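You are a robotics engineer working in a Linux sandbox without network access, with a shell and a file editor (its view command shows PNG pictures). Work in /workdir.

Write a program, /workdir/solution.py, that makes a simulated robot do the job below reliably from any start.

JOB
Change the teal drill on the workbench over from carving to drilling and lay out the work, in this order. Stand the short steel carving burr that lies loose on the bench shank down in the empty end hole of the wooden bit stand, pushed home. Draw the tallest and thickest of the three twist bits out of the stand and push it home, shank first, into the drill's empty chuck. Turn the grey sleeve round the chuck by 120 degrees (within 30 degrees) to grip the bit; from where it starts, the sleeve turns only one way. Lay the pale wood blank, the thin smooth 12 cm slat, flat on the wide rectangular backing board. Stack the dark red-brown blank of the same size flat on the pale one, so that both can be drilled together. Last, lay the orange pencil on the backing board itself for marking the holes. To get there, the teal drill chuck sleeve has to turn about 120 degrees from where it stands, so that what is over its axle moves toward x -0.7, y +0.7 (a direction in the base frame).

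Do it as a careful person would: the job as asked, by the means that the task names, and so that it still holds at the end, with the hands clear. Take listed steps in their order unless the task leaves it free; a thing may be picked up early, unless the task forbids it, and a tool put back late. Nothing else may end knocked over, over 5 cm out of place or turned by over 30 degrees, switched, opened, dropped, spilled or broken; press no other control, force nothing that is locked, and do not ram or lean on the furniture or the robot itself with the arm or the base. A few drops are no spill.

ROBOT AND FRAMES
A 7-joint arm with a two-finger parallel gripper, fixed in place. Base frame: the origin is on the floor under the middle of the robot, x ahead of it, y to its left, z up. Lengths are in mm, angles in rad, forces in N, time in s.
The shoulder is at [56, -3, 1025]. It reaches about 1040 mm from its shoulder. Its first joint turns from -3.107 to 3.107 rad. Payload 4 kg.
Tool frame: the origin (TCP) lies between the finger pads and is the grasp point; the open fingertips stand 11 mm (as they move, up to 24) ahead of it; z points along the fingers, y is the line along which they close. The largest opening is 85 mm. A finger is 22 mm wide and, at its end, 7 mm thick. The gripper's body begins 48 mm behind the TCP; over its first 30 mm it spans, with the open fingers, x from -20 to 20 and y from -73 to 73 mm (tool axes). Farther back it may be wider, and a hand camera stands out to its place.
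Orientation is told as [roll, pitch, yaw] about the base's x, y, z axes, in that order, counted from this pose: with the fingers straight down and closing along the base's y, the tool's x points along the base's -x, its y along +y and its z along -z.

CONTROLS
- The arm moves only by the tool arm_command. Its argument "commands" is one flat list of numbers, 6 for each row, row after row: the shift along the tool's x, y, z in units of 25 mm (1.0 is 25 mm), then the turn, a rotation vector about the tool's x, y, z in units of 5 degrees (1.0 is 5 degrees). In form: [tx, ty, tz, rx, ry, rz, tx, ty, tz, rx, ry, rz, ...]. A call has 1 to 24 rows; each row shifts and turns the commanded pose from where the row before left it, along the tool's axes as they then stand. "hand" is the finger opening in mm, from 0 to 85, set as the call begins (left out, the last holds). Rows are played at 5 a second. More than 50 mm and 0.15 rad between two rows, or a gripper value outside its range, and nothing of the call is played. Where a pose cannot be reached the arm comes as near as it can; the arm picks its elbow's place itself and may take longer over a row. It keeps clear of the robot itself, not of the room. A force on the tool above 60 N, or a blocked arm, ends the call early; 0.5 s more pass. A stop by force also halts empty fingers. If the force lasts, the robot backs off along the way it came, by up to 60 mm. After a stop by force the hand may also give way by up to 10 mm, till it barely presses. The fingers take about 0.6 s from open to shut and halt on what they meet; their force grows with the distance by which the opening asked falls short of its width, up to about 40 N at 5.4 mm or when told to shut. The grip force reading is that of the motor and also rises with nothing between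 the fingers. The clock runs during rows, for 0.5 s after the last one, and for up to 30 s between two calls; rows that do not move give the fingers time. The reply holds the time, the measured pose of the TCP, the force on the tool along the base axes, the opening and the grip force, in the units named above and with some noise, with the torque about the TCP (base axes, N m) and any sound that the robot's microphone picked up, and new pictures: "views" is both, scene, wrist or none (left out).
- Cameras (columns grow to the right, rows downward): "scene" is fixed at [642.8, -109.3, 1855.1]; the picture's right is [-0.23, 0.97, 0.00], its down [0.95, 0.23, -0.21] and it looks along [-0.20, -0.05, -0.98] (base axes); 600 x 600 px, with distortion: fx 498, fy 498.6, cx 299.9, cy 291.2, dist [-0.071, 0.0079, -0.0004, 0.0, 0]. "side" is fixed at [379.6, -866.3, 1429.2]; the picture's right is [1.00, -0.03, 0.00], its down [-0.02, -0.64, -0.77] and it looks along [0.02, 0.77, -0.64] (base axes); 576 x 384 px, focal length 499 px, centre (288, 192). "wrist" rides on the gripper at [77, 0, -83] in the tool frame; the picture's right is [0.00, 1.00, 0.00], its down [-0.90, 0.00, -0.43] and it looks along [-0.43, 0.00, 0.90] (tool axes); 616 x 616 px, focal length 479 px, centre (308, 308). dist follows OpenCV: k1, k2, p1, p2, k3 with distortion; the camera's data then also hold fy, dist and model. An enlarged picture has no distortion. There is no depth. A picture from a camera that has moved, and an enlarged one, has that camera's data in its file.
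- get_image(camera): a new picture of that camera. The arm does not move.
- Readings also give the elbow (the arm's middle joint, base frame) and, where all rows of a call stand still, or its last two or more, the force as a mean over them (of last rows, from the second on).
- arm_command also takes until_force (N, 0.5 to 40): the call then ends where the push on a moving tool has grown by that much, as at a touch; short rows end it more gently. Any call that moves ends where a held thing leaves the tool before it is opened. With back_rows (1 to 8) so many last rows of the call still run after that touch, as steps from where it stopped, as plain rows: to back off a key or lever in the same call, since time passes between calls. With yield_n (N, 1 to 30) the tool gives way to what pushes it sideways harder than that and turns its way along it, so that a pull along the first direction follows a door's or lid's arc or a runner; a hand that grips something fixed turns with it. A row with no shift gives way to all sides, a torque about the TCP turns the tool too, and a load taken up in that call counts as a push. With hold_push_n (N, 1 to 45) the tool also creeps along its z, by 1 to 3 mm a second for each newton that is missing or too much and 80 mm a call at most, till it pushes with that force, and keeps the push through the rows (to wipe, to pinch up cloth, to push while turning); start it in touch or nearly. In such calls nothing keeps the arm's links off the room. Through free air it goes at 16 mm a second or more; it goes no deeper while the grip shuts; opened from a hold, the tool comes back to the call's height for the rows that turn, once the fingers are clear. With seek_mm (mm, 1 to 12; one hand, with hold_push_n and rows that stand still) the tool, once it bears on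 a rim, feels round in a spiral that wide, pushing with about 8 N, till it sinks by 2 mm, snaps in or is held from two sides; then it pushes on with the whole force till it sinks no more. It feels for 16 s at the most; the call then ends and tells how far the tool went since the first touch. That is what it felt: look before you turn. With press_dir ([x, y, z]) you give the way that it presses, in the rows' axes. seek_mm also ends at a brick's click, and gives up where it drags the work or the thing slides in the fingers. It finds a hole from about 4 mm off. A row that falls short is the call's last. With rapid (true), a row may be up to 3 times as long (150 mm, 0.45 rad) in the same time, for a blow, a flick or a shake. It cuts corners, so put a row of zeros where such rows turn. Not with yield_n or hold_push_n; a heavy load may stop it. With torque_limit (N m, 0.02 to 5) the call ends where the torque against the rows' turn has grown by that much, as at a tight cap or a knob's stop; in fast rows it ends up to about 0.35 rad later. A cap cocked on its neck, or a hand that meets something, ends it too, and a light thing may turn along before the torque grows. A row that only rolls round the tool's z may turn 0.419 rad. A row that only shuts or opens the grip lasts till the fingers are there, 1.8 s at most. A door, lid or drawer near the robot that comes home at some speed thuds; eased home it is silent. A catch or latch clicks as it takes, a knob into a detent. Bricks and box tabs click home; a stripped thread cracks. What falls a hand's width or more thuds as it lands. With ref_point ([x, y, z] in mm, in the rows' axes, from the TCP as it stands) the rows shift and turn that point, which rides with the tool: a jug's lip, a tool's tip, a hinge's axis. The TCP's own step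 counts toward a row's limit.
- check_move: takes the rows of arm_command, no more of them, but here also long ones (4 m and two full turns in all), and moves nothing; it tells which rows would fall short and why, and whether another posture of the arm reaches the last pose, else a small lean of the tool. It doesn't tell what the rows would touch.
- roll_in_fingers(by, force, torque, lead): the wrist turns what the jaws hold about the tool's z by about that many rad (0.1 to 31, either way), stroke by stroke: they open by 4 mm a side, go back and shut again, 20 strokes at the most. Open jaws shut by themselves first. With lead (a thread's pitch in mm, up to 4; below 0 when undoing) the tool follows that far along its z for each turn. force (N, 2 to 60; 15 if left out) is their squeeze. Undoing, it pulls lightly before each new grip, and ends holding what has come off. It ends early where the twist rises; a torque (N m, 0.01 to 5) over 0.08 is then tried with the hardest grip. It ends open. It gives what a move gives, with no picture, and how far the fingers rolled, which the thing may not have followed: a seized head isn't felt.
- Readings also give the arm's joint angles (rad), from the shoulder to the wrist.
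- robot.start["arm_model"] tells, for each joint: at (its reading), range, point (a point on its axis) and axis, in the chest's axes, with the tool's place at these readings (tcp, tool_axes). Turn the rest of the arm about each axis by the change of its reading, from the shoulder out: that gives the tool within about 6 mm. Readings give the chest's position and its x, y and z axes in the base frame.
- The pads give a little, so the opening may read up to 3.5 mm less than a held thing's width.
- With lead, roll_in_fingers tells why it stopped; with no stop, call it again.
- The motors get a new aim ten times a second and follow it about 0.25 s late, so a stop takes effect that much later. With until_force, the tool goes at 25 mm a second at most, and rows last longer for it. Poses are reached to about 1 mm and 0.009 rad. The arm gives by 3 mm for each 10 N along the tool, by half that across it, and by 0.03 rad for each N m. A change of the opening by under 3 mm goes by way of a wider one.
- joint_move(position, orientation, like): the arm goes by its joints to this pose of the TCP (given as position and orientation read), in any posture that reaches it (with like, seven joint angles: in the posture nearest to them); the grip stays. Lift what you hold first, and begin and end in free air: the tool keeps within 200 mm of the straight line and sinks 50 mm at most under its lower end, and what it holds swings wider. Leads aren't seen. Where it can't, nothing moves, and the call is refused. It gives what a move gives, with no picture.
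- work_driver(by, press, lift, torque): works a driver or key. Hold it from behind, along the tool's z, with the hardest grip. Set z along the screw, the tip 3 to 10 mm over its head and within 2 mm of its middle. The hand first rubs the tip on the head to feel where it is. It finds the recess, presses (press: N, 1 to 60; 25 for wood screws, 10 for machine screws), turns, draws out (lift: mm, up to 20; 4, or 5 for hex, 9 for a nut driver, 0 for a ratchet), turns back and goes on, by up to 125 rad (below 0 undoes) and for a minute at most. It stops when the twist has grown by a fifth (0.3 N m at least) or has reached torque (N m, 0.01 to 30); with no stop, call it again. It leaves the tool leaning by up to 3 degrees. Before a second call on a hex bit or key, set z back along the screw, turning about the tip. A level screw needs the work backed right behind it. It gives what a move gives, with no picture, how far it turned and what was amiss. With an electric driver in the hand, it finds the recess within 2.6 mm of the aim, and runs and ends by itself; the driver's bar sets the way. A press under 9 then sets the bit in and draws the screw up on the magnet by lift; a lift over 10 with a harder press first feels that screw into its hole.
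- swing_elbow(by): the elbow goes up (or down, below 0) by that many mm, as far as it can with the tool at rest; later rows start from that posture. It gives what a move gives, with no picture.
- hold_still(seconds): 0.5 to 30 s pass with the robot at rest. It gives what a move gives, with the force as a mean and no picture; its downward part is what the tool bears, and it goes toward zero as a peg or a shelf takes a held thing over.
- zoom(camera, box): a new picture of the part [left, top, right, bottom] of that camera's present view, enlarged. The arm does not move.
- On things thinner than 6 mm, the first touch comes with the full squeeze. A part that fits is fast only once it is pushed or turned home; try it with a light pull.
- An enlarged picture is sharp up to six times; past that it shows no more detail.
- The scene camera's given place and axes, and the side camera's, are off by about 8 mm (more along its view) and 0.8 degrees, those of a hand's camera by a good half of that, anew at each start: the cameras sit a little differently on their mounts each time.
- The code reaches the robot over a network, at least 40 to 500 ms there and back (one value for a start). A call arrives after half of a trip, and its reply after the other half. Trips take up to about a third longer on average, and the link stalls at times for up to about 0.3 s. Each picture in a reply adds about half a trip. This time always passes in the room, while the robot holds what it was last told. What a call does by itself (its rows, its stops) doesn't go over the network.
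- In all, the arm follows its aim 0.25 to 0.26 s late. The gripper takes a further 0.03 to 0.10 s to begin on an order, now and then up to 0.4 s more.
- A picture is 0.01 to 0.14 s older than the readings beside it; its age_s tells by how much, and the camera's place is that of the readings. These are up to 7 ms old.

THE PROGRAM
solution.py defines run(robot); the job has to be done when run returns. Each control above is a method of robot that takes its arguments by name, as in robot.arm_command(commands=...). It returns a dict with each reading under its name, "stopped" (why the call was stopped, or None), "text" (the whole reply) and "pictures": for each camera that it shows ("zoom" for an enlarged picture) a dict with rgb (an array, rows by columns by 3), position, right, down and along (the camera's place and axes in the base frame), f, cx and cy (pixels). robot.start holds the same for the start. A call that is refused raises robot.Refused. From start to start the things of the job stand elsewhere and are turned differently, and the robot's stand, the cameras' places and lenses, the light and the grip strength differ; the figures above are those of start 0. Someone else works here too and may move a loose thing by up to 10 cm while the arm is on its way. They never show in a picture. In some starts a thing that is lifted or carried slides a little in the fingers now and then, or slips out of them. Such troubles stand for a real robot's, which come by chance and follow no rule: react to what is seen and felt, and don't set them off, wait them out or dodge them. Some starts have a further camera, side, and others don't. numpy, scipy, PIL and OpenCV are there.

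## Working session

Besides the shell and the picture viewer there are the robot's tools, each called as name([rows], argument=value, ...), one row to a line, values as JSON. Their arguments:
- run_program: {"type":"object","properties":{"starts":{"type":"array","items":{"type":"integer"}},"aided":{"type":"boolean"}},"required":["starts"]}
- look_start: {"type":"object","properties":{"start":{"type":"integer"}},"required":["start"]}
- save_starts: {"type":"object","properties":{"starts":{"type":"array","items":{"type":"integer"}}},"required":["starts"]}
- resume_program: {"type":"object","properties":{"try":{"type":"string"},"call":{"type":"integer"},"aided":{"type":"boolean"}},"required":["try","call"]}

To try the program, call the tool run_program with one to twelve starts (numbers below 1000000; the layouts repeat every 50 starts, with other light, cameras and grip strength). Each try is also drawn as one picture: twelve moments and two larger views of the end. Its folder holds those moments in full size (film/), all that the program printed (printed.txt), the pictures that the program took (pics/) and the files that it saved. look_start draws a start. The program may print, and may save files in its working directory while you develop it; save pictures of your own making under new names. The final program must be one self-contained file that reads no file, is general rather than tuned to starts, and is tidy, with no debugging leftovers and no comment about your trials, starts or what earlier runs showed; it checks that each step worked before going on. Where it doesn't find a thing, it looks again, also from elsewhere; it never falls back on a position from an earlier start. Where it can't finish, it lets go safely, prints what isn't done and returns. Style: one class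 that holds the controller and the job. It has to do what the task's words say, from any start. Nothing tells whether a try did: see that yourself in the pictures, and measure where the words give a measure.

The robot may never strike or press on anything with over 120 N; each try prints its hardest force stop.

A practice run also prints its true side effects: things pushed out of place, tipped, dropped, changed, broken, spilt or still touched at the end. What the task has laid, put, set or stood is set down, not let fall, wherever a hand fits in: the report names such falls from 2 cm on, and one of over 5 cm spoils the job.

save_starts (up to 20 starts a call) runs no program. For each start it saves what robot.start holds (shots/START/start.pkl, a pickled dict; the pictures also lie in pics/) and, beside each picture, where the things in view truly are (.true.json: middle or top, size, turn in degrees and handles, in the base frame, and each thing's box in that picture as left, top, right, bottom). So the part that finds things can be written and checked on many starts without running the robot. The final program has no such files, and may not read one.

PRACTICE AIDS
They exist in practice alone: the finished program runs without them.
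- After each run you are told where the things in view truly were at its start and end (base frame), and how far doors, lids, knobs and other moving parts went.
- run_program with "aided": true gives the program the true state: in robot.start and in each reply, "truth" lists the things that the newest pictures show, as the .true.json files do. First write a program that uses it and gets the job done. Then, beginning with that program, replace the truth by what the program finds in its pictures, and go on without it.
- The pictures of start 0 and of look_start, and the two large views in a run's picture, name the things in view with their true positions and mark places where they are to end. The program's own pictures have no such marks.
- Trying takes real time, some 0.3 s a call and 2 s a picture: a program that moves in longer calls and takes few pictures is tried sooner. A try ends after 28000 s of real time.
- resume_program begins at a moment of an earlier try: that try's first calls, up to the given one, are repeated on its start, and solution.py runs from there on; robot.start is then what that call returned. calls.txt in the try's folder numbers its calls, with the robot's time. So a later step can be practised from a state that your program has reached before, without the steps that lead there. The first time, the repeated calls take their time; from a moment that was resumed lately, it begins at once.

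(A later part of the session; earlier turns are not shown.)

```bash
cd /workdir; ls; ls dev src; cat dev/build.sh; wc -l src/*.py; cat src/00_head.py src/05_things.py src/10_motion.py
```

```text
dev
pics
runs
shots
solution.py
src
start0
dev:
base.py
build.sh
cal1.py
cal2.py
ctl.py
devbase.py
diag.py
dr1.py
dr2.py
drop.py
drop2.py
e1.py
e2.py
e3.py
e4.py
e5.py
e6.py
edge.py
find1.py
find2.py
find3.py
flush.py
gt.py
ik.py
kin.py
knock.py
m.py
mock.py
mont.py
off.py
ortho.py
rec.py
scene_test.py
show.py
st1.py
st2.py
st3.py
st4.py
st5.py
st6.py
st7.py
sub.py
t1.py
t2.py
tip.py
truth.py
w1.py
w2.py
w3.py

src:
00_head.py
05_things.py
10_motion.py
20_vision.py
25_looking.py
30_handling.py
40_job.py
#!/bin/bash
cd /workdir; cat src/*.py > solution.py
for f in "$@"; do cat dev/$f.py >> solution.py; done
python3 -c "import ast;ast.parse(open('solution.py').read())"; wc -l solution.py
   92 src/00_head.py
   90 src/05_things.py
  269 src/10_motion.py
  238 src/20_vision.py
  161 src/25_looking.py
  181 src/30_handling.py
  199 src/40_job.py
 1230 total
"""Change a drill over from carving to drilling and lay out the work.

Lengths are in mm, angles in rad and forces in N, in the robot's base frame
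unless a name says otherwise. A pose is a pair (position, rotation matrix).
A thing's x axis runs along it; a slab's pose is the middle of its top face.
"""
from collections import deque
from contextlib import suppress
from itertools import product

import cv2
import numpy as np
from scipy import ndimage
from scipy.optimize import least_squares
from scipy.spatial.transform import Rotation

X, Y, Z = np.eye(3)
DEG = np.pi / 180


def unit(v):
    v = np.asarray(v, float)
    return v / np.linalg.norm(v, axis=-1, keepdims=True)


def turn(rotvec):
    return Rotation.from_rotvec(rotvec).as_matrix()


def rotvec(matrix):
    return Rotation.from_matrix(matrix).as_rotvec()


def between(a, b):
    """The angle between two rotations."""
    return np.arccos(np.clip((np.trace(a.T @ b) - 1) / 2, -1, 1))


def heading(angle):
    return np.array([np.cos(angle), np.sin(angle), 0.0])


def bearing(v):
    return np.arctan2(v[1], v[0])


def level(v):
    """The horizontal direction of v."""
    return unit(v * [1, 1, 0])


def frame(z, x):
    """The rotation with this z axis and an x axis as near to x as can be."""
    z = unit(z)
    x = unit(x - z * (x @ z))
    return np.column_stack([x, np.cross(z, x), z])


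def compose(outer, inner):
    return outer[0] + outer[1] @ inner[0], outer[1] @ inner[1]


def inverse(pose):
    return -pose[0] @ pose[1], pose[1].T


def along(pose, x):
    """The point at x on a thing's long axis."""
    return pose[0] + pose[1][:, 0] * x


def blur(layer, sigma):
    return cv2.GaussianBlur(layer, (0, 0), max(sigma, 0.01))


class DrillChangeover:
    """The arm's controller, what it sees, and the job."""

    # The hand, in the tool frame; balls are (x, y, z, radius).
    FINGERS_DOWN = np.diag([-1.0, 1.0, -1.0])
    HAND_BALLS = np.array([[0, 35, 5, 22], [0, -35, 5, 22], [0, 52, -60, 22], [0, -52, -60, 22],
                           [0, 0, -65, 22], [77, 0, -90, 35], [0, 0, -105, 42], [55, 0, -175, 45],
                           [0, 0, -175, 48], [0, 0, -245, 48], [0, 0, -310, 58]], float)
    PAST_LOAD = unit([-0.2, 0.42, 1])       # a line of sight that a held thing leaves free
    PAD = 11.0              # half the width of a finger
    HEADROOM = 160.0        # of the hand over the bench while it travels
    SWIVELS = np.arange(-70, 71, 10) * DEG
    SHIFTS = (0, 14, -14)   # fits begin at these places along a thing, as its rings and holes repeat
    TRIES = 9               # for each step of the job
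    # Where a rod feels for a hole: (in the plane of the jaws, across it) from where it should be.
    POKES = ((0, 0), (1.8, 0), (-1.8, 0), (0.9, 1.6), (-0.9, 1.6), (0.9, -1.6), (-0.9, -1.6), (3.6, 0),
             (-3.6, 0), (2.7, 1.6), (-2.7, 1.6), (2.7, -1.6), (-2.7, -1.6), (5.4, 0), (-5.4, 0))

    # Length, width and height of the things; the pencil's allows for a point at either end.
    SIZES = {"board": (360, 130, 22), "pale blank": (120, 45, 18), "dark blank": (120, 45, 18),
             "stand": (125, 50, 34), "pencil": (157, 7.6, 7), "burr": (52, 6, 6), "bit": (98, 6, 6),
             "drill": (160, 42, 70), "pale blank on edge": (120, 18, 45), "dark blank on edge": (120, 18, 45)}
    SLABS = ("board", "stand", "pale blank", "dark blank", "pale blank on edge", "dark blank on edge")
    # Round things: their profile (place along, radius), and the rings that show on them.
    ROUNDS = {
        "burr": ([(-26, 3), (12, 3), (15, 3.3), (19, 2.8), (23, 1.4), (26, 0)], [(-26, 2.7), (12, 2.8)]),
        "bit": ([(-49, 3), (47, 3), (49, 0)], [(-49, 2.7), (-15, 3)]),
        "shank": ([(-49, 2.93), (-15, 2.93)], [(-49, 2.7), (-15, 3)]),
        "pencil": ([(-61.5, 3.8), (61.5, 3.8)], [(-61.5, 3.6), (61.5, 3.6)]),
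        "drill": ([(-1, 21.5), (24, 21.5), (31, 21), (65, 21), (66, 17.2), (72, 17), (78, 15.8), (85, 10)],
                  [(23.7, 21.3), (38.7, 20.6), (55, 20.6)]),
    }
    HOLES, HOLE_RADIUS, HOLE_DEPTH = (-42, -14, 14, 42), 4.5, 26.0
    SLEEVE, CHUCK_MOUTH, CHUCK_DEPTH = 46.0, 90.0, 34.0
    SLEEVE_TURN = 120 * DEG

    # Brightness, redness and yellowness from red, green and blue.
    OPPONENTS = np.float32([[1 / 3, 1, 0], [1 / 3, -1, 1], [1 / 3, 0, -1]])
    # Usual value and spread of these, against the bench's wood, and of the roughness.
    COLOURS = {
        "bench": ((-0.03, 0, 0, 0.03), (0.25, 0.03, 0.03, 0.05)),
        "board": ((0.08, 0, 0.03, 0.02), (0.08, 0.03, 0.025, 0.03)),
        "pale": ((0.21, 0.02, 0.08, 0.035), (0.12, 0.06, 0.04, 0.03)),
        "dark": ((-0.18, 0.14, 0.05, 0.025), (0.12, 0.03, 0.04, 0.03)),
        "stand": ((-0.19, 0.05, 0.06, 0.095), (0.15, 0.025, 0.03, 0.03)),
        "orange": ((0.05, 0.05, 0.25, 0.2), (0.2, 0.08, 0.09, 0.12)),
        "steel": ((-0.04, -0.065, -0.095, 0.21), (0.25, 0.03, 0.04, 0.1)),
        "sleeve": ((-0.35, -0.085, -0.115, 0.14), (0.15, 0.03, 0.04, 0.08)),
        "gearbox": ((0.25, -0.12, -0.16, 0.09), (0.2, 0.04, 0.05, 0.06)),
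        "teal": ((-0.05, -0.14, -0.12, 0.12), (0.15, 0.04, 0.04, 0.06)),
    }
    # Things from above: the score of a good likeness, and their parts (length, width, colour).
    LOOKS = {
        "board": (0.7, [(120, 130, "board")] * 3),
        "pale blank": (0.65, [(40, 45, "pale")] * 3),
        "dark blank": (0.65, [(40, 45, "dark")] * 3),
        "pale blank on edge": (0.55, [(40, 18, "pale")] * 3),
        "dark blank on edge": (0.55, [(40, 18, "dark")] * 3),
        "stand": (0.62, [(42, 50, "stand")] * 3),
        "pencil": (0.6, [(44, 8, "orange")] * 3),
        "burr": (0.7, [(24, 6, "steel")] * 2),
        "bit": (0.7, [(32, 6, "steel")] * 3),
        "drill": (0.25, [(40, 74, "teal"), (40, 66, "gearbox"), (30, 44, "gearbox"), (36, 42, "sleeve"),
                         (16, 31, "steel")]),
    }

    # The share of a thing's outline that a picture has to show.
    SURE = {"board": 0.45, "pale blank": 0.5, "dark blank": 0.5, "stand": 0.35, "pencil": 0.5, "burr": 0.38,
            "bit": 0.35, "drill": 0.42, "pale blank on edge": 0.62, "dark blank on edge": 0.62}
    # How far a held thing is off its seat, as a spread (see fit): as gripped, and after a slide.
    SLIDES = {
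        "burr": ((3, 0.5, 0.5, 0, 1, 0.5), (6, 0.5, 3, 0, 7, 0.5)),
        "bit": ((0.7, 0.5, 0.5, 0, 4, 0.5), (6, 0.5, 4, 0, 7, 0.5)),
        "pale blank": ((2, 0.5, 1, 0, 0.5, 0.5), (4, 0.5, 6, 0, 1.5, 0.5)),
        "dark blank": ((2, 0.5, 1, 0, 0.5, 0.5), (4, 0.5, 6, 0, 1.5, 0.5)),
        "pencil": ((1, 0.5, 0.5, 0, 2, 1), (5, 0.5, 3, 0, 8, 3)),
    }

    # Ways to grip a lying thing: the sides that the camera may be on, the hand's pitch (camera up
    # above 0), the place along the thing, and the skew of the jaws. The best come first.
    GRIPS = {
        "burr": ((1,), (-15, -12, -9, -6, -20, -25), (-2,), (0,)),
        "bit": ((-1,), (10, 0, 20, 30, -10), (20, 32, 8), (0, 20, -20)),
        "pale blank": ((1, -1), (0, 15, 30, 45), (0, 20, -20), (0, 15, -15, 30, -30)),
        "dark blank": ((1, -1), (0, 15, 30, 45), (0, 20, -20), (0, 15, -15, 30, -30)),
        "pencil": ((1, -1), (0, 15, 30, 45, 55), (0, 35, -35), (0, 15, -15, 30, -30, 45, -45)),
    }

    def __init__(self, robot):
        self.robot, self.now = robot, robot.start
        self.load_arm_model(robot.start)
        self.aim = self.p, self.R
        camera = robot.start["pictures"]["wrist"]
        self.lens, self.sight = (camera["position"] - self.p) @ self.R, camera["along"] @ self.R
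        self.mount = np.zeros(6)    # how the hand camera is off its given seat
        self.bench = 800.0          # a workbench's height, measured anew with the camera's seat
        self.album = deque([], 8)   # the latest looks
        self.things = {}            # the poses of the things that stand or lie
        self.bulk = {"drill": [((-110, 0, 0), (220, 80, 80))]}      # their further boxes (middle, size)
        self.last_seen = {}
        self.balked = []            # poses at which the hand met something
        self.hold(None)
        self.haven = None           # the hand's pose in which to put down what it holds
        self.at_hole = None         # the hand's pose in which the burr is in its hole
        self.bit_hole = None        # the mouth of the hole in which the thick bit stood
        self.turned = 0.0           # the sleeve, so far
        self.setbacks = 0           # in the present step

    # ------------------------------------------------------------------ readings

    @property
    def p(self):
        return np.array(self.now["position"], float)

    @property
    def R(self):
        return Rotation.from_euler("xyz", self.now["orientation"]).as_matrix() @ self.FINGERS_DOWN

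    @property
    def hand(self):
        return self.p, self.R

    @property
    def q(self):
        return np.array(self.now["joint angles"], float)

    @property
    def force(self):
        return np.array(self.now.get("mean force", self.now["contact_force"]), float)

    def hold(self, name, seat=None):
        """Keep in mind what the fingers hold, and its pose in the tool frame."""
        self.held, self.seat, self.load_balls = name, seat, np.zeros((0, 4))
        if name:
            length, width, _ = self.SIZES[name]
            self.load_balls = np.array([[*along(seat, x), width / 2] for x in (-length / 2, length / 2)])
            self.things.pop(name, None)

    def note(self, reply):
        """Keep a reply's readings, and notice when the held thing is gone."""
        self.now, name = reply, self.held
        if name:
            self.last_seen[name] = compose(self.hand, self.seat)[0]
            if reply["width"] < 0.55 * self.SIZES[name][1] or "held thing left" in (reply["stopped"] or ""):
                self.aim = self.hand
                self.hold(None)
                raise InterruptedError(f"the {name} slipped out of the fingers")

    # ---------------------------------------------------------------- kinematics

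    def load_arm_model(self, start):
        model = start["arm_model"]
        axes, origin = np.array(start["chest axes"]).T, np.array(start["chest position"])
        self.joint_zero, self.joint_range = np.array(model["at"]), np.array(model["range"])
        self.joint_points = np.array(model["point"]) @ axes.T + origin
        self.joint_axes = unit(np.array(model["axis"]) @ axes.T)
        self.model_tool = axes @ model["tcp"] + origin, axes @ np.array(model["tool_axes"]).T
        (tcp,), (self.upright,), (joints,) = self.forward(np.zeros((1, 7)))
        self.shoulder = np.r_[joints[0, :2], joints[1, 2]]
        self.links = np.diff([joints[1, 2], joints[3, 2], joints[5, 2], tcp[2]])

    def forward(self, qs):
        """Tool positions, tool rotations and joint places for rows of joint angles."""
        R, t, joints = np.tile(np.eye(3), (len(qs), 1, 1)), np.zeros((len(qs), 3)), []
        for point, axis, angle in zip(self.joint_points, self.joint_axes, (qs - self.joint_zero).T):
            joints.append(R @ point + t)
            R = R @ turn(np.outer(angle, axis))
            t = joints[-1] - R @ point
        return R @ self.model_tool[0] + t, R @ self.model_tool[1], np.stack(joints, 1)

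    def postures(self, p, R):
        """Joint angles for each swivel of the elbow; None if out of reach."""
        upper, fore, hand = self.links
        wrist = p - R[:, 2] * hand - self.shoulder
        span, way = np.linalg.norm(wrist), unit(wrist)
        bend = (span ** 2 - upper ** 2 - fore ** 2) / (2 * upper * fore)
        if abs(bend) > 0.97:
            return None
        along = (upper + fore * bend) * upper / span
        up = unit(Z - way * way[2])
        side = np.outer(np.cos(self.SWIVELS), up) + np.outer(np.sin(self.SWIVELS), np.cross(way, up))
        z = (along * way + np.sqrt(upper ** 2 - along ** 2) * side) / upper
        x = unit((wrist - z * upper) / fore - z * bend)
        arm = np.stack([x, np.cross(z, x), z], -1)
        elbow = np.arccos(bend)
        rest = (arm @ turn(Y * elbow)).transpose(0, 2, 1) @ R @ self.upright.T

        def zyz(m):
            return np.stack([np.arctan2(m[:, 1, 2], m[:, 0, 2]), np.arccos(np.clip(m[:, 2, 2], -1, 1)),
                             np.arctan2(m[:, 2, 1], -m[:, 2, 0])], -1)

        return np.c_[zyz(arm) * [1, 1, -1], np.full(len(z), elbow), zyz(rest) * [-1, 1, -1]]

    def tip(self, opening):
        """How far the fingertips stand ahead of the TCP."""
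        return np.interp(opening, [25, 55, 70, 85], [24, 20.2, 16.5, 11])

    def lowest(self, p, R):
        """Height of the lowest point of the hand and of what it carries."""
        balls = np.vstack([self.HAND_BALLS, self.load_balls])
        return p[..., 2] + (R[..., 2, :] @ balls[:, :3].T - balls[:, 3]).min(-1)

    def aloft(self, p, R):
        """The pose over this one in which the hand clears all that is on the bench."""
        p = p + Z * max(0.0, self.bench + self.HEADROOM - self.lowest(p, R))
        upper, fore, hand = self.links
        wrist = p - R[:, 2] * hand - self.shoulder
        flat = np.hypot(*wrist[:2])
        near, far = (np.sqrt(max((share * (upper + fore)) ** 2 - wrist[2] ** 2, 0)) for share in (0.48, 0.97))
        return p + level(wrist) * (np.clip(flat, near, far) - flat), R

    def clash(self, p, R, opening):
        """A penalty for how near the hand comes to the bench and the known things on it."""
        fingers = [[x, side * (opening / 2 + y), self.tip(opening) - z, radius] for side in (1, -1)
                   for x, y, z, radius in ((7, 4, 5, 4), (-7, 4, 5, 4), (0, 12, 32, 12))]
        balls = np.vstack([fingers, self.HAND_BALLS[2:]])
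        middles = p + balls[:, :3] @ R.T
        gaps = [(middles[:, 2] - self.bench - balls[:, 3])[len(fingers):].min()]
        for name, (place, axes) in self.things.items():
            body = -Z * self.SIZES[name][2] / 2 * (name in self.SLABS), self.SIZES[name]
            for middle, size in [body, *self.bulk.get(name, [])]:
                if place[2] + middle[2] + size[2] / 2 > middles[:, 2].min() - 4:
                    outside = np.abs((middles - place) @ axes - middle) - np.divide(size, 2)
                    gaps.append((np.linalg.norm(np.maximum(outside, 0), axis=1) - balls[:, 3]).min())
        return np.interp(gaps, [-20, 0, 3, 12], [60, 12, 2, 0]).sum()

    def rank(self, poses):
        """(cost, posture aloft) for ways to work through these poses, the easiest first."""
        options = []
        for pose in [*poses[::-1], self.aloft(*poses[0])]:
            options.insert(0, self.postures(*pose))
            if options[0] is None:
                return []
        qs = np.array(options)
        margin = np.minimum(qs - self.joint_range[:, 0], self.joint_range[:, 1] - qs).min((0, 2))
        leap = np.abs(np.diff(qs, axis=0)).max((0, 2))
        p, R = poses[-1]
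        near, far = (np.hypot(*(place - self.shoulder)[:2]) for place in (p, p - R[:, 2] * self.links[2]))
        balked = sum(np.linalg.norm(p - other[0]) < 60 and between(R, other[1]) < 0.3 for other in self.balked)
        cost = (20 * np.maximum(0, 0.35 - margin) + self.SWIVELS ** 2 + 6 * max(0, 0.65 - qs[..., 3].min())
                + 4 * np.maximum(0, 0.5 - np.abs(qs[..., 5]).min(0)) + 3 * np.maximum(0, leap - 1)
                + 0.25 * np.abs(qs[0] - self.q).max(1) + max(0, far - max(near + 60, 500)) / 40 + 4 * balked)
        return [(cost[i], qs[0, i]) for i in np.argsort(cost) if margin[i] > 0.06 and leap[i] < 2.5]

    def cheapest(self, plans):
        """Of (penalty, poses, ...) plans the one that suits the arm best, and its cost."""
        best, least = None, np.inf
        for plan in sorted(plans, key=lambda plan: plan[0]):
            if plan[0] >= least:
                break
            for cost, _ in self.rank(plan[1])[:1]:
                if plan[0] + cost < least:
                    best, least = plan, plan[0] + cost
        return best, least

    def easiest(self, plans):
        plan, _ = self.cheapest(plans)
        if plan is None:
            raise RuntimeError("the arm cannot reach it")
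        return plan[1:]

    # -------------------------------------------------------------------- motion

    def command(self, rows, **options):
        for first in range(0, len(rows), 24):
            chunk = np.ravel(rows[first:first + 24]).tolist()
            self.note(self.robot.arm_command(commands=chunk, **options))
            if self.now["stopped"]:
                break

    def move(self, p, R=None, step=35.0, rest=0, **options):
        """A straight move of the commanded pose. Tells whether it ran to its end."""
        p0, R0 = self.aim
        R = R0 if R is None else R
        shift, spin = p - p0, rotvec(R0.T @ R)
        count = max(1, int(np.ceil(max(np.linalg.norm(shift) / step, np.linalg.norm(spin) / 0.12))))
        rows = [np.r_[shift @ R0 @ turn(spin * i / count) / 25, spin / (5 * DEG)] / count for i in range(count)]
        self.command(rows + [np.zeros(6)] * rest, **options)
        if not self.now["stopped"]:
            self.aim = p, R
        elif "until_force" in options and np.linalg.norm(shift) > 0:
            self.aim = p0 + unit(shift) * ((self.p - p0) @ unit(shift)), R
        else:
            self.aim = self.hand
        return not self.now["stopped"]

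    def shift(self, by, **options):
        return self.move(self.aim[0] + by, **options)

    def settle(self, p, R=None, within=0.6):
        """Go to a pose and trim the command till the measured pose is there."""
        R = self.aim[1] if R is None else R
        self.move(p, R, step=20, rest=1)
        for _ in range(5):
            miss = p - self.p
            if np.linalg.norm(miss) < within or np.linalg.norm(self.aim[0] - p) > 5:
                break
            self.move(self.aim[0] + 0.7 * miss, turn(0.5 * rotvec(R @ self.R.T)) @ self.aim[1], rest=1)

    def feel(self, by, force, step=0.8):
        """Creep on till something is touched. Tells whether it was."""
        return not self.shift(by, step=step, until_force=force)

    def grip(self, opening):
        """Set the fingers' opening and return the width that they reach."""
        self.shift(np.zeros(3), rest=3, hand=float(opening))
        return self.now["width"]

    def rise(self):
        p, R = self.aloft(*self.aim)
        if np.linalg.norm(p - self.aim[0]) > 5:
            self.move(p, R)

    def joint_path(self, goal):
        """Postures that lead to the goal with the hand high, or None."""
        start = self.q
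        for lift in (0.0, 0.2, 0.4, 0.6, 0.8):
            share = np.linspace(0, 1, 41)[:, None]
            path = start + share * (goal - start)
            arch = lift * np.sin(np.pi * share[:, 0]) ** 0.7
            path[:, 1] -= arch * 0.6
            path[:, 3] = np.maximum(path[:, 3] - arch * 0.4, 0.2)
            p, R, _ = self.forward(path)
            low = self.lowest(p, R)
            if low.min() > min(self.bench + self.HEADROOM, low[0], low[-1]) - 25:
                return path
        return None

    def follow(self, path, p, R):
        """Go along a joint path to the pose at its end, in legs that are nearly straight."""
        places, turns, _ = self.forward(path)
        first, last = 0, len(path) - 1
        farthest = last
        while first < last:
            for end in range(farthest, first, -1):
                share = np.linspace(0, 1, end - first + 1)[:, None]
                direct = self.forward(path[first] + share * (path[end] - path[first]))[0]
                chord = places[first] + share * (places[end] - places[first])
                if (np.abs(direct - places[first:end + 1]).max() < 20
                        and np.linalg.norm(direct - chord, axis=1).max() < 130
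                        and direct[:, 2].min() > chord[:, 2].min() - 25):
                    break
            pose = (p, R) if end == last else (places[end], turns[end])
            angles = Rotation.from_matrix(pose[1] @ self.FINGERS_DOWN).as_euler("xyz")
            try:
                self.note(self.robot.joint_move(position=pose[0].tolist(), orientation=angles.tolist(),
                                                like=path[end].tolist()))
            except self.robot.Refused:
                if end - first < 3:
                    return False
                farthest = (first + end) // 2
                continue
            if self.now["stopped"]:
                self.aim = self.hand
                return False
            self.aim, first, farthest = pose, end, last
        return True

    def travel(self, poses):
        """Cross the bench aloft to over the first pose, in a posture that suits them all."""
        self.rise()
        for _, goal in self.rank(poses)[:8]:
            path = self.joint_path(goal)
            if path is not None and self.follow(path, *self.aloft(*poses[0])):
                return
        self.balked.append(poses[-1])
        raise RuntimeError("the arm finds no way there")

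    def approach(self, poses):
        """Go to the first of these poses, the last of the way ready to stop at a touch."""
        p, R = poses[0]
        if np.linalg.norm(p - self.aim[0]) > 50 or between(R, self.aim[1]) > 0.4:
            self.travel(poses)
        if not self.move(p, R, step=10, until_force=7.0):
            self.balked.append(poses[-1])
            raise RuntimeError("something is in the hand's way")
```

```bash
cd /workdir; cat src/20_vision.py
```

```text
    # ------------------------------------------------------------------ pictures

    def taken(self, reply, camera):
        """A picture, with its colours as logarithms and the part that no finger hides."""
        picture = dict(reply["pictures"][camera], hand=None if camera == "scene" else self.R)
        picture["tone"] = np.log(picture["rgb"].astype(np.float32) + 8) @ self.OPPONENTS
        picture["clear"] = np.ones(picture["rgb"].shape[:2], np.float32)
        if camera != "scene":
            half, tip = self.now["width"] / 2, self.tip(self.now["width"]) + 1
            for side in (1, -1):
                finger = np.array([[x, side * (half + y), z] for x in (-12, 12)
                                   for y, z in ((0.5, tip), (9, tip), (25, 10), (25, -45), (0.5, -45))])
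                corners = self.project(picture, self.p + finger @ self.R.T)
                cv2.fillConvexPoly(picture["clear"], cv2.convexHull(corners.astype(np.int32)), 0)
        return picture

    def snap(self, camera="wrist"):
        return self.taken(self.robot.get_image(camera=camera), camera)

    def enlarge(self, picture, place, size):
        """A new, enlarged wrist picture of so many mm round a place in this one."""
        side = picture["rgb"].shape[0]
        half = np.clip(picture["f"] * size / 2 / np.linalg.norm(place - self.eye(picture)[0]), 52, side / 2)
        x, y = np.clip(self.project(picture, place), half, side - half)
        box = [int(edge) for edge in (x - half, y - half, x + half, y + half)]
        return self.taken(self.robot.zoom(camera="wrist", box=box), "zoom")

    def eye(self, picture):
        """The camera's pose, corrected for how the hand camera sits on its mount."""
        axes = np.column_stack([picture["right"], picture["down"], picture["along"]])
        if picture["hand"] is None:
            return picture["position"], axes
        shift, spin = self.mount.reshape(2, 3) @ picture["hand"].T
        return picture["position"] + shift, turn(spin / 300) @ axes

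    def project(self, picture, points):
        position, axes = self.eye(picture)
        local = (points - position) @ axes
        xy = local[..., :2] / np.maximum(local[..., 2:], 1)
        if "dist" in picture:
            r2 = np.minimum((xy ** 2).sum(-1, keepdims=True), 2)
            xy = xy * (1 + picture["dist"][0] * r2 + picture["dist"][1] * r2 ** 2)
        return xy * picture["f"] + [picture["cx"] - 0.5, picture["cy"] - 0.5]

    def on_bench(self, picture, pixels):
        position, axes = self.eye(picture)
        xy = (pixels - [picture["cx"] - 0.5, picture["cy"] - 0.5]) / picture["f"]
        rays = np.c_[xy, np.ones(len(xy))] @ axes.T
        return position + rays * (self.bench - position[2]) / rays[:, 2:]

    def sample(self, picture, layer, points):
        """The values of a layer of the picture at a 2D array of places."""
        return cv2.remap(layer, self.project(picture, points).astype(np.float32), None, cv2.INTER_LINEAR)

    def grid(self, middle, reach, pitch, height=0.0):
        x, y = np.meshgrid(*[np.arange(-reach, reach + pitch / 2, pitch)] * 2)
        return np.dstack([x + middle[0], y + middle[1], np.full(x.shape, self.bench + height)])

    def calibrate(self, pictures, middle):
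        """Find the camera's seat and the bench's height that make the wood grain agree between views."""
        for pitch, levels in ((1.5, 2), (0.7, 1), (0.7, 0)):
            grid = self.grid(middle, 260, pitch)
            plans, masks, pairs = [], [], []
            for picture in pictures:
                grey = self.sample(picture, picture["tone"], grid)[..., 0]
                grain = blur(grey, 1.2) - blur(grey, 5)
                plans.append(np.uint8(np.clip(128 + 50 * grain / np.sqrt(blur(grain ** 2, 10) + 1e-5), 0, 255)))
                masks.append(ndimage.minimum_filter(self.sample(picture, picture["clear"], grid) > 0.9, 31))
            for a, b in zip(*np.triu_indices(len(pictures), 1)):
                spots = cv2.goodFeaturesToTrack(plans[a], 120, 0.05, 12, mask=np.uint8(masks[a] & masks[b]),
                                                blockSize=15)
                if spots is None:
                    continue
                moved, found, error = cv2.calcOpticalFlowPyrLK(plans[a], plans[b], spots, None,
                                                               winSize=(27, 27), maxLevel=levels)
                good = (found[:, 0] > 0) & (error[:, 0] < 24)
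                pairs.append([(pictures[i], self.project(pictures[i], grid[0, 0] + pitch * xy[good, 0] @ [X, Y]))
                              for i, xy in ((a, spots), (b, moved))])

            def misses(values):
                self.mount, self.bench = values[:6], values[6]
                pixels = np.concatenate([(self.project(b[0], self.on_bench(*a)) - b[1]).ravel() for a, b in pairs])
                return np.r_[pixels / (1 + (pixels / pitch * 1.5) ** 2) ** 0.35, self.mount / 3]

            misses(least_squares(misses, np.r_[self.mount, self.bench]).x)

    # ------------------------------------------------------------ finding things

    def edges(self, tone, faint):
        """Edge strength (0 to 1) times the cosine and sine of twice the edge's normal, and the gradient."""
        gx, gy = (cv2.Sobel(tone * np.float32([1, 2, 2]), -1, *order) / 8 for order in ((1, 0), (0, 1)))
        xx, yy, xy = (gx * gx).sum(-1), (gy * gy).sum(-1), (gx * gy).sum(-1)
        return np.dstack([xx - yy, 2 * xy]) / (xx + yy + faint ** 2)[..., None], np.sqrt(xx + yy)

    def against_bench(self, picture, grid, window):
        """Colours on a grid as shares of the bench's colour round there."""
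        middle = len(grid) // 2
        coarser = np.linalg.norm(np.diff(self.project(picture, grid[middle, middle:middle + 2]), axis=0))
        rgb = blur(picture["rgb"].astype(np.float32) + 8, 0.3 * coarser)
        bench = np.median(rgb[::8, ::8][picture["clear"][::8, ::8] > 0], axis=0)
        clear = self.sample(picture, picture["clear"], grid)[..., None] > 0.99
        plan = np.where(clear, self.sample(picture, rgb, grid), bench) / bench
        for bright in (1, 0):       # a channel that is burnt out follows the next one
            burnt = plan[..., bright] * bench[bright] > 245
            plan[burnt, bright] = plan[burnt, bright:bright + 2].max(-1)
        step = max(1, int(window / 9))
        around = ndimage.median_filter(plan[step // 2::step, step // 2::step], (9, 9, 1))
        around = cv2.resize(around, plan.shape[:2])
        light = around.mean(-1, keepdims=True)
        shares = plan / np.clip(light, 0.55, 1.6) / np.clip(around / light, 0.97, 1.03)
        return (shares - 1) @ self.OPPONENTS, clear

    def height(self, name):
        """How high a thing's pose is over what it rests on."""
        return self.SIZES[name][2] / (1 if name in self.SLABS else 2)

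    def search(self, picture, name, middle, reach):
        """(score, pose) of the places in a picture that look most like a thing, the best first."""
        good, parts = self.LOOKS[name]
        length, width = sum(part[0] for part in parts), parts[-1][1]
        pitch = np.clip(np.mean([part[1] for part in parts]) / 15, 2, 4)
        grid = self.grid(middle, reach, pitch, self.height(name))
        tone, clear = self.against_bench(picture, grid, (3 * width + 40) / pitch)
        edges, rough = self.edges(tone, 0.025)
        look, edges, size = np.dstack([tone, rough]) * clear, edges * clear, len(grid)
        finds = []
        for angle in np.arange(0, np.pi * (1 if parts[0] == parts[-1] else 2), 3 * pitch / min(length, 18 * width)):
            warp = cv2.getRotationMatrix2D(((size - 1) / 2,) * 2, angle / DEG, 1)
            colours = cv2.warpAffine(look, warp, (size, size))
            across = cv2.warpAffine(edges @ np.float32([np.cos(2 * angle), np.sin(2 * angle)]), warp, (size, size))
            boxes = {}

            def box(colour, long, wide, x, y):
                key = colour, int(long / pitch) | 1, int(wide / pitch) | 1
                if key not in boxes and colour:
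                    usual, spread = np.float32(self.COLOURS[colour])
                    off = (cv2.blur(colours, key[1:]) - usual) / spread
                    boxes[key] = 1 / (1 + off ** 2 @ np.full(4, 0.25, np.float32))
                elif key not in boxes:
                    boxes[key] = cv2.blur(across, key[1:])
                return np.roll(boxes[key], (-round(y / pitch), -round(x / pitch)), (0, 1))

            inside, outside, rim, x = [], [], [], -length / 2
            for long, wide, colour in parts:
                inside.append(box(colour, 0.8 * long, 0.7 * wide, x + long / 2, 0))
                for side in (1, -1):
                    outside.append(box("bench", long, 10, x + long / 2, side * (wide / 2 + 12)))
                    rim.append(-box(None, long, 0, x + long / 2, side * wide / 2))
                x += long
            for side in (1, -1) if parts[0] == parts[-1] else (1,):
                outside.append(box("bench", 16, 0.7 * width, side * (length / 2 + 18), 0))
                if width > 40:
                    rim.append(box(None, 0, 0.8 * width, side * length / 2, 0))
            score = (np.min(inside, 0) + np.mean(inside, 0)) / 2 * np.mean(outside, 0) * np.mean(rim, 0) / good
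            for row, column in np.argwhere((score == cv2.dilate(score, np.ones((15, 15)))) & (score > 0.15)):
                place = grid[0, 0] + pitch * (cv2.invertAffineTransform(warp) @ [column, row, 1]) @ [X, Y]
                finds.append((score[row, column], (place, turn(Z * angle))))
        best = []
        for score, pose in sorted(finds, key=lambda find: -find[0]):
            if len(best) < 4 and all(np.linalg.norm(pose[0] - other[0]) > 50 for _, other in best):
                best.append((score, pose))
        return best

    def outline(self, name, eye):
        """The lines that a thing shows to an eye, all in the thing's frame (x along it)."""
        arc = np.linspace(-1, 1, 13)[:, None]
        if name in self.SLABS:
            corners = self.SIZES[name] * np.array([[1, 1, 0], [-1, 1, 0], [-1, -1, 0], [1, -1, 0]]) / 2
            lines = [np.linspace(corners[i - 1], corners[i], 17) for i in range(4)]
            ring = self.HOLE_RADIUS * (np.cos(np.pi * arc) * X + np.sin(np.pi * arc) * Y)
            return lines + [ring + X * x for x in self.HOLES if name == "stand"]
        profile, rings = self.ROUNDS[name]
        near = unit(eye * [0, 1, 1])
        side = np.cross(X, near)
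        x = np.linspace(profile[0][0], profile[-1][0], 41)[:, None]
        r = np.interp(x, *np.transpose(profile))
        cos = np.clip((r + np.gradient(r, x[:, 0], axis=0) * (eye[0] - x)) / (eye @ near), -1, 1)
        lines = [x * X + r * (cos * near + sign * np.sqrt(1 - cos ** 2) * side) for sign in (1, -1)]
        return lines + [x * X + r * (np.cos(1.2 * arc) * near + np.sin(1.2 * arc) * side) for x, r in rings]

    def fit(self, pictures, name, pose, spread, pivot=0.0):
        """Shift and turn a thing till its outline lies on the pictures' edges. Returns (score, pose).

        The spread tells how unsure the pose is: mm along the thing's axes, then degrees about
        these axes through the pivot, a place along the thing.
        """
        def varied(values):
            change = values * spread
            axes = pose[1] @ turn(change[..., 3:] * DEG)
            return along(pose, pivot) + change[..., :3] @ pose[1].T - axes[..., 0] * pivot, axes

        sharp = [np.dstack([self.edges(blur(picture["tone"], 0.8), 0.03)[0], np.ones_like(picture["clear"])])
                 * cv2.erode(picture["clear"], np.ones((5, 5)))[..., None] for picture in pictures]
        draws, mean, scatter = np.random.default_rng(0), np.zeros(6), np.eye(6)
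        best = pose
        for softness in (4, 2, 1):
            layers = [blur(layer, softness) for layer in sharp]
            outlines = [self.outline(name, (self.eye(picture)[0] - best[0]) @ best[1]) for picture in pictures]
            for _ in range(5):
                values = mean + draws.standard_normal((700, 6)) @ np.linalg.cholesky(scatter).T
                places, turns = varied(values)
                agree, seen = 0, 0
                for picture, layer, lines in zip(pictures, layers, outlines):
                    ends = np.concatenate([np.stack([line[:-1], line[1:]]) for line in lines], 1)
                    weights = np.concatenate([np.full(len(line) - 1, 1 / (len(line) - 1)) for line in lines])
                    a, b = (self.project(picture, places[:, None] + end @ turns.transpose(0, 2, 1)) for end in ends)
                    normal = 2 * np.arctan2(*(b - a).transpose(2, 0, 1)[::-1])
                    found = cv2.remap(layer, np.float32(a + b) / 2, None, cv2.INTER_LINEAR)
                    agree -= (found[..., 0] * np.cos(normal) + found[..., 1] * np.sin(normal)) @ weights / len(lines)
                    seen += found[..., 2] @ weights / len(lines)
                scores = agree / np.maximum(seen, 0.4 * len(pictures))
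                elite = np.argsort(0.004 * (values ** 2).sum(1) - scores)[:50]
                mean, scatter = values[elite].mean(0), 1.5 * np.cov(values[elite].T) + 1e-4 * np.eye(6)
                best = varied(mean)
        return scores[elite].mean(), best

    def stub(self, pictures, foot, way, lean):
        """How far a thin rod stands out from a place, within so many degrees of a direction.

        It reaches as far as all pictures show fine detail there, and most a stripe unlike its sides.
        """
        lengths = np.arange(0, 90, 0.5)
        leans = [[a * DEG, b * DEG, 1] for a, b in product(np.linspace(-lean, lean, 11), repeat=2)]
        lines = foot + lengths[:, None] * unit(leans @ frame(way, X + Y + Z).T)[:, None]
        rough, stripe, views = np.inf, 0, 1e-6
        for picture in pictures:
            sight = foot - self.eye(picture)[0]
            mm, side = picture["f"] / np.linalg.norm(sight), unit(np.cross(way, sight))
            fine, soft, coarse = (blur(picture["tone"], sigma * mm) for sigma in (0.35, 0.8, 1.55))
            detail = np.sqrt(blur((fine - coarse) ** 2 @ np.float32([1, 4, 4]), mm))
            left, middle, right = (self.sample(picture, soft, lines + side * y) for y in (-5.5, 0, 5.5))
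            seen = self.sample(picture, picture["clear"], lines) > 0.99
            rough = np.minimum(rough, np.where(seen, self.sample(picture, detail, lines), np.inf))
            stripe += seen * np.clip(((middle - left) * (middle - right)) @ [1, 4, 4] / 0.2 ** 2, 0, 1)
            views += seen
        gain = np.cumsum(np.minimum(rough / 0.055, 1.5) + stripe / views - 1.6, axis=1)
        return lengths[gain.max(0).argmax()]
```

```bash
cd /workdir; cat src/25_looking.py
```

```text
    # ------------------------------------------------------------------- looking

    def viewpoint(self, place, distance, azimuth, lean):
        """The hand's pose for a look at a place, the line of sight leaning so much from the vertical."""
        side, tilt = heading(azimuth), np.arcsin(-self.sight[0]) - lean
        R = frame(side * np.sin(tilt) - Z * np.cos(tilt), side)
        ray = R @ (self.PAST_LOAD if self.held else self.sight)
        p = place - R @ self.lens - ray * distance
        return p + ray / ray[2] * max(0.0, self.bench + 130 - self.lowest(p, R)), R

    def look(self, place, distance, unlike=()):
        """A wrist picture of a place, from where it is easy and unlike these other pictures."""
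        plans = []
        for azimuth, lean in product(range(0, 360, 20), (0, 12, -12, 25, -25, -38)):
            p, R = self.viewpoint(place, distance, azimuth * DEG, lean * DEG)
            alike = sum(4 * max(0, 1 - between(R, other["hand"]) / 1.3)
                        + 3 * max(0, 1 - np.linalg.norm(R @ self.sight - other["along"]) / 0.45) for other in unlike)
            plans.append((alike + (0 if unlike else abs(lean) / 8), [(p, R)]))
        self.approach(*self.easiest(plans))
        if self.held:
            self.shift(np.zeros(3), rest=2)
        else:
            self.grip(85)
        self.album.append(self.snap())
        return self.album[-1]

    def guesses(self, name, *guises):
        """Places at which to look for a thing, the likeliest first."""
        if name in self.last_seen:
            yield self.last_seen[name]
        scene = self.taken(self.robot.start, "scene")
        middle = scene["position"] + scene["along"] * (self.bench - scene["position"][2]) / scene["along"][2]
        work = [place for place, _ in self.things.values()]
        ahead, doubtful = bearing(np.mean(work or [middle], 0) - self.shoulder), []
        for aside in (60, -60) if name in self.last_seen else (0, 60, -60):
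            if aside:
                place = self.shoulder * [1, 1, 0] + heading(ahead + aside * DEG) * 400 + Z * (self.bench + 330)
                self.approach(*self.easiest([(0, [(place, frame(-Z, heading(a * DEG)))]) for a in range(0, 360, 30)]))
                scene = self.snap("scene")
            finds = [find for guise in (name, *guises) for find in self.search(scene, guise, middle, 660)]
            for score, (place, _) in finds:
                score /= 1 + (min([np.linalg.norm(place - other) for other in work], default=0) / 480) ** 6
                if score > 0.62:
                    yield place
                else:
                    doubtful.append((score, place))
        yield from (place for _, place in sorted(doubtful, key=lambda guess: -guess[0])[:6])
        for angle, reach in product((0, 30, -30, 60, -60), (600, 380)):
            yield self.shoulder * [1, 1, 0] + heading(ahead + angle * DEG) * reach + Z * self.bench

    def on_slab(self, name, place, margin=0.0):
        """Whether a place is over a slab, and so far from its edges."""
        local = (place - self.things[name][0]) @ self.things[name][1]
        return all(np.abs(local[:2]) < np.divide(self.SIZES[name][:2], 2) - margin)

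    def on_drill(self, name, place):
        """Whether a place is on the drill's body, where no other thing can lie."""
        if name == "drill" or "drill" not in self.things:
            return False
        x, y, _ = (place - self.things["drill"][0]) @ self.things["drill"][1]
        return -220 < x < self.CHUCK_MOUTH and abs(y) < (35 if x < 0 else 18)

    def support(self, name, place):
        """The height of what a thing at this place rests on."""
        under = [other for other in self.SLABS if other in self.things and not name.startswith(other)
                 and name not in ("board", "stand", "drill") and self.on_slab(other, place)]
        return max([self.things[other][0][2] for other in under], default=self.bench)

    def sure(self, name):
        """The score that a thing's fit has to reach; a little less after each setback."""
        return self.SURE[name] * 0.95 ** min(self.setbacks, 4)

    def recognise(self, picture, name, place):
        """A thing's pose if this picture shows it near a place, else None."""
        poses = [(*self.things[name], 0)] if name in self.things else []
        for likeness, (found, axes) in self.search(picture, name, place, 130 + self.SIZES[name][0] * 0.6)[:2]:
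            eye, top = self.eye(picture)[0], self.support(name, found) + self.height(name)
            # Bare bench can look somewhat like the board, which then has to show more of its outline.
            doubt = max(0.55 - likeness, 0) if name == "board" else 0
            if likeness > 0.35 - doubt / 4 and not self.on_drill(name, found):
                poses.append((eye + (found - eye) * (top - eye[2]) / (found[2] - eye[2]), axes, doubt))
        for place, axes, doubt in poses:
            if self.SIZES[name][1] > 20:
                fits = [self.fit([picture], name, (place + axes[:, 0] * ahead, axes), (5, 4, 0, 0, 0, 3))
                        for ahead in self.SHIFTS]
            else:
                close = self.enlarge(picture, place, self.SIZES[name][0] + 30)
                fits = [self.fit([close], name, (place + axes[:, 1] * aside, axes @ turn(Z * flip)),
                                 (6, 2, 0, 0, 0, 4)) for aside, flip in product((0, 4, -4), (0, np.pi))]
            score, pose = max(fits, key=lambda fit: fit[0])
            if score > self.sure(name) + doubt:
                return pose
        return None

    def find(self, name, *guises):
        """Look till the wrist camera shows a thing, maybe in one of these other guises, and return its pose."""
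        tried = []
        for place in self.guesses(name, *guises):
            place = place * [1, 1, 0] + Z * self.bench
            if sum(np.linalg.norm(place - other) < 40 for other in tried) > 1:
                continue
            try:
                picture = self.look(place, 270 + self.SIZES[name][0] * 0.4,
                                    unlike=[self.album[-1]] if tried else ())
            except RuntimeError:
                continue
            tried.append(place)
            for guise in (name, *guises):
                pose = self.recognise(picture, guise, place)
                if pose:
                    for other in (name, *guises):
                        self.things.pop(other, None)
                    self.things[guise] = pose
                    self.last_seen[name] = self.last_seen[guise] = pose[0]
                    return pose
        self.things.pop(name, None)
        raise RuntimeError(f"the {name} is nowhere to be seen")

    def measure(self, name, x=0):
        """Take a thing's pose closely, round the point x along it, from several sides. Returns the pictures."""
        pose = self.find(name)
        place, pictures, close = along(pose, x), [self.album[-1]], []
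        for distance, aside in ((250, 0), (330, 50), (250, 0), (290, -50)):
            pictures.append(self.look(place + pose[1][:, 1] * aside, distance, unlike=pictures))
            close.append(self.enlarge(pictures[-1], place, 150))
        self.calibrate(self.album, place)
        # A thing that gets carried may have fallen and come to rest on another's edge.
        askew = np.array([0, 0, 6, 12 * (name in self.SLABS), 10, 0]) * (name in self.GRIPS)
        _, pose = max((self.fit(pictures, name, (along(pose, ahead), pose[1]), (4, 4, 2, 0, 0, 2) + askew)
                       for ahead in self.SHIFTS), key=lambda fit: fit[0])
        score, pose = self.fit(close, name, pose, (1, 1, 1, 0, 0, 1) + askew / 5)
        if score < self.sure(name):
            del self.things[name], self.last_seen[name]
            raise RuntimeError(f"the pictures of the {name} disagree")
        self.things[name] = pose
        return pictures

    def watch(self, name):
        """Check from close by that a thing still lies where it was, and return its pose."""
        picture = self.snap()
        if name == "burr":
            picture = self.enlarge(picture, self.things[name][0], 70)
        score, (place, axes) = self.fit([picture], name, self.things[name], (0.5, 1.5, 1, 0, 0, 1.5))
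        if score < self.sure(name):
            raise RuntimeError(f"the {name} is no longer where it was")
        self.things[name] = np.r_[place[:2], self.things[name][0][2]], axes
        return self.things[name]

    def watch_load(self):
        """See whether the held thing has slid in the fingers, and keep how it sits now."""
        name, pose = self.held, compose(self.hand, self.seat)
        picture = self.snap()
        if name in ("burr", "bit"):
            picture = self.enlarge(picture, pose[0] if name == "burr" else along(pose, -28), 90)
        pivot, least = (Z * 18 - self.seat[0]) @ self.seat[1][:, 0], self.sure(name)
        for spread in self.SLIDES[name]:
            score, seen = self.fit([picture], "shank" if name == "bit" else name, pose, spread, pivot)
            if score > least:
                self.hold(name, compose(inverse(self.hand), seen))
                least = score + 0.08
```

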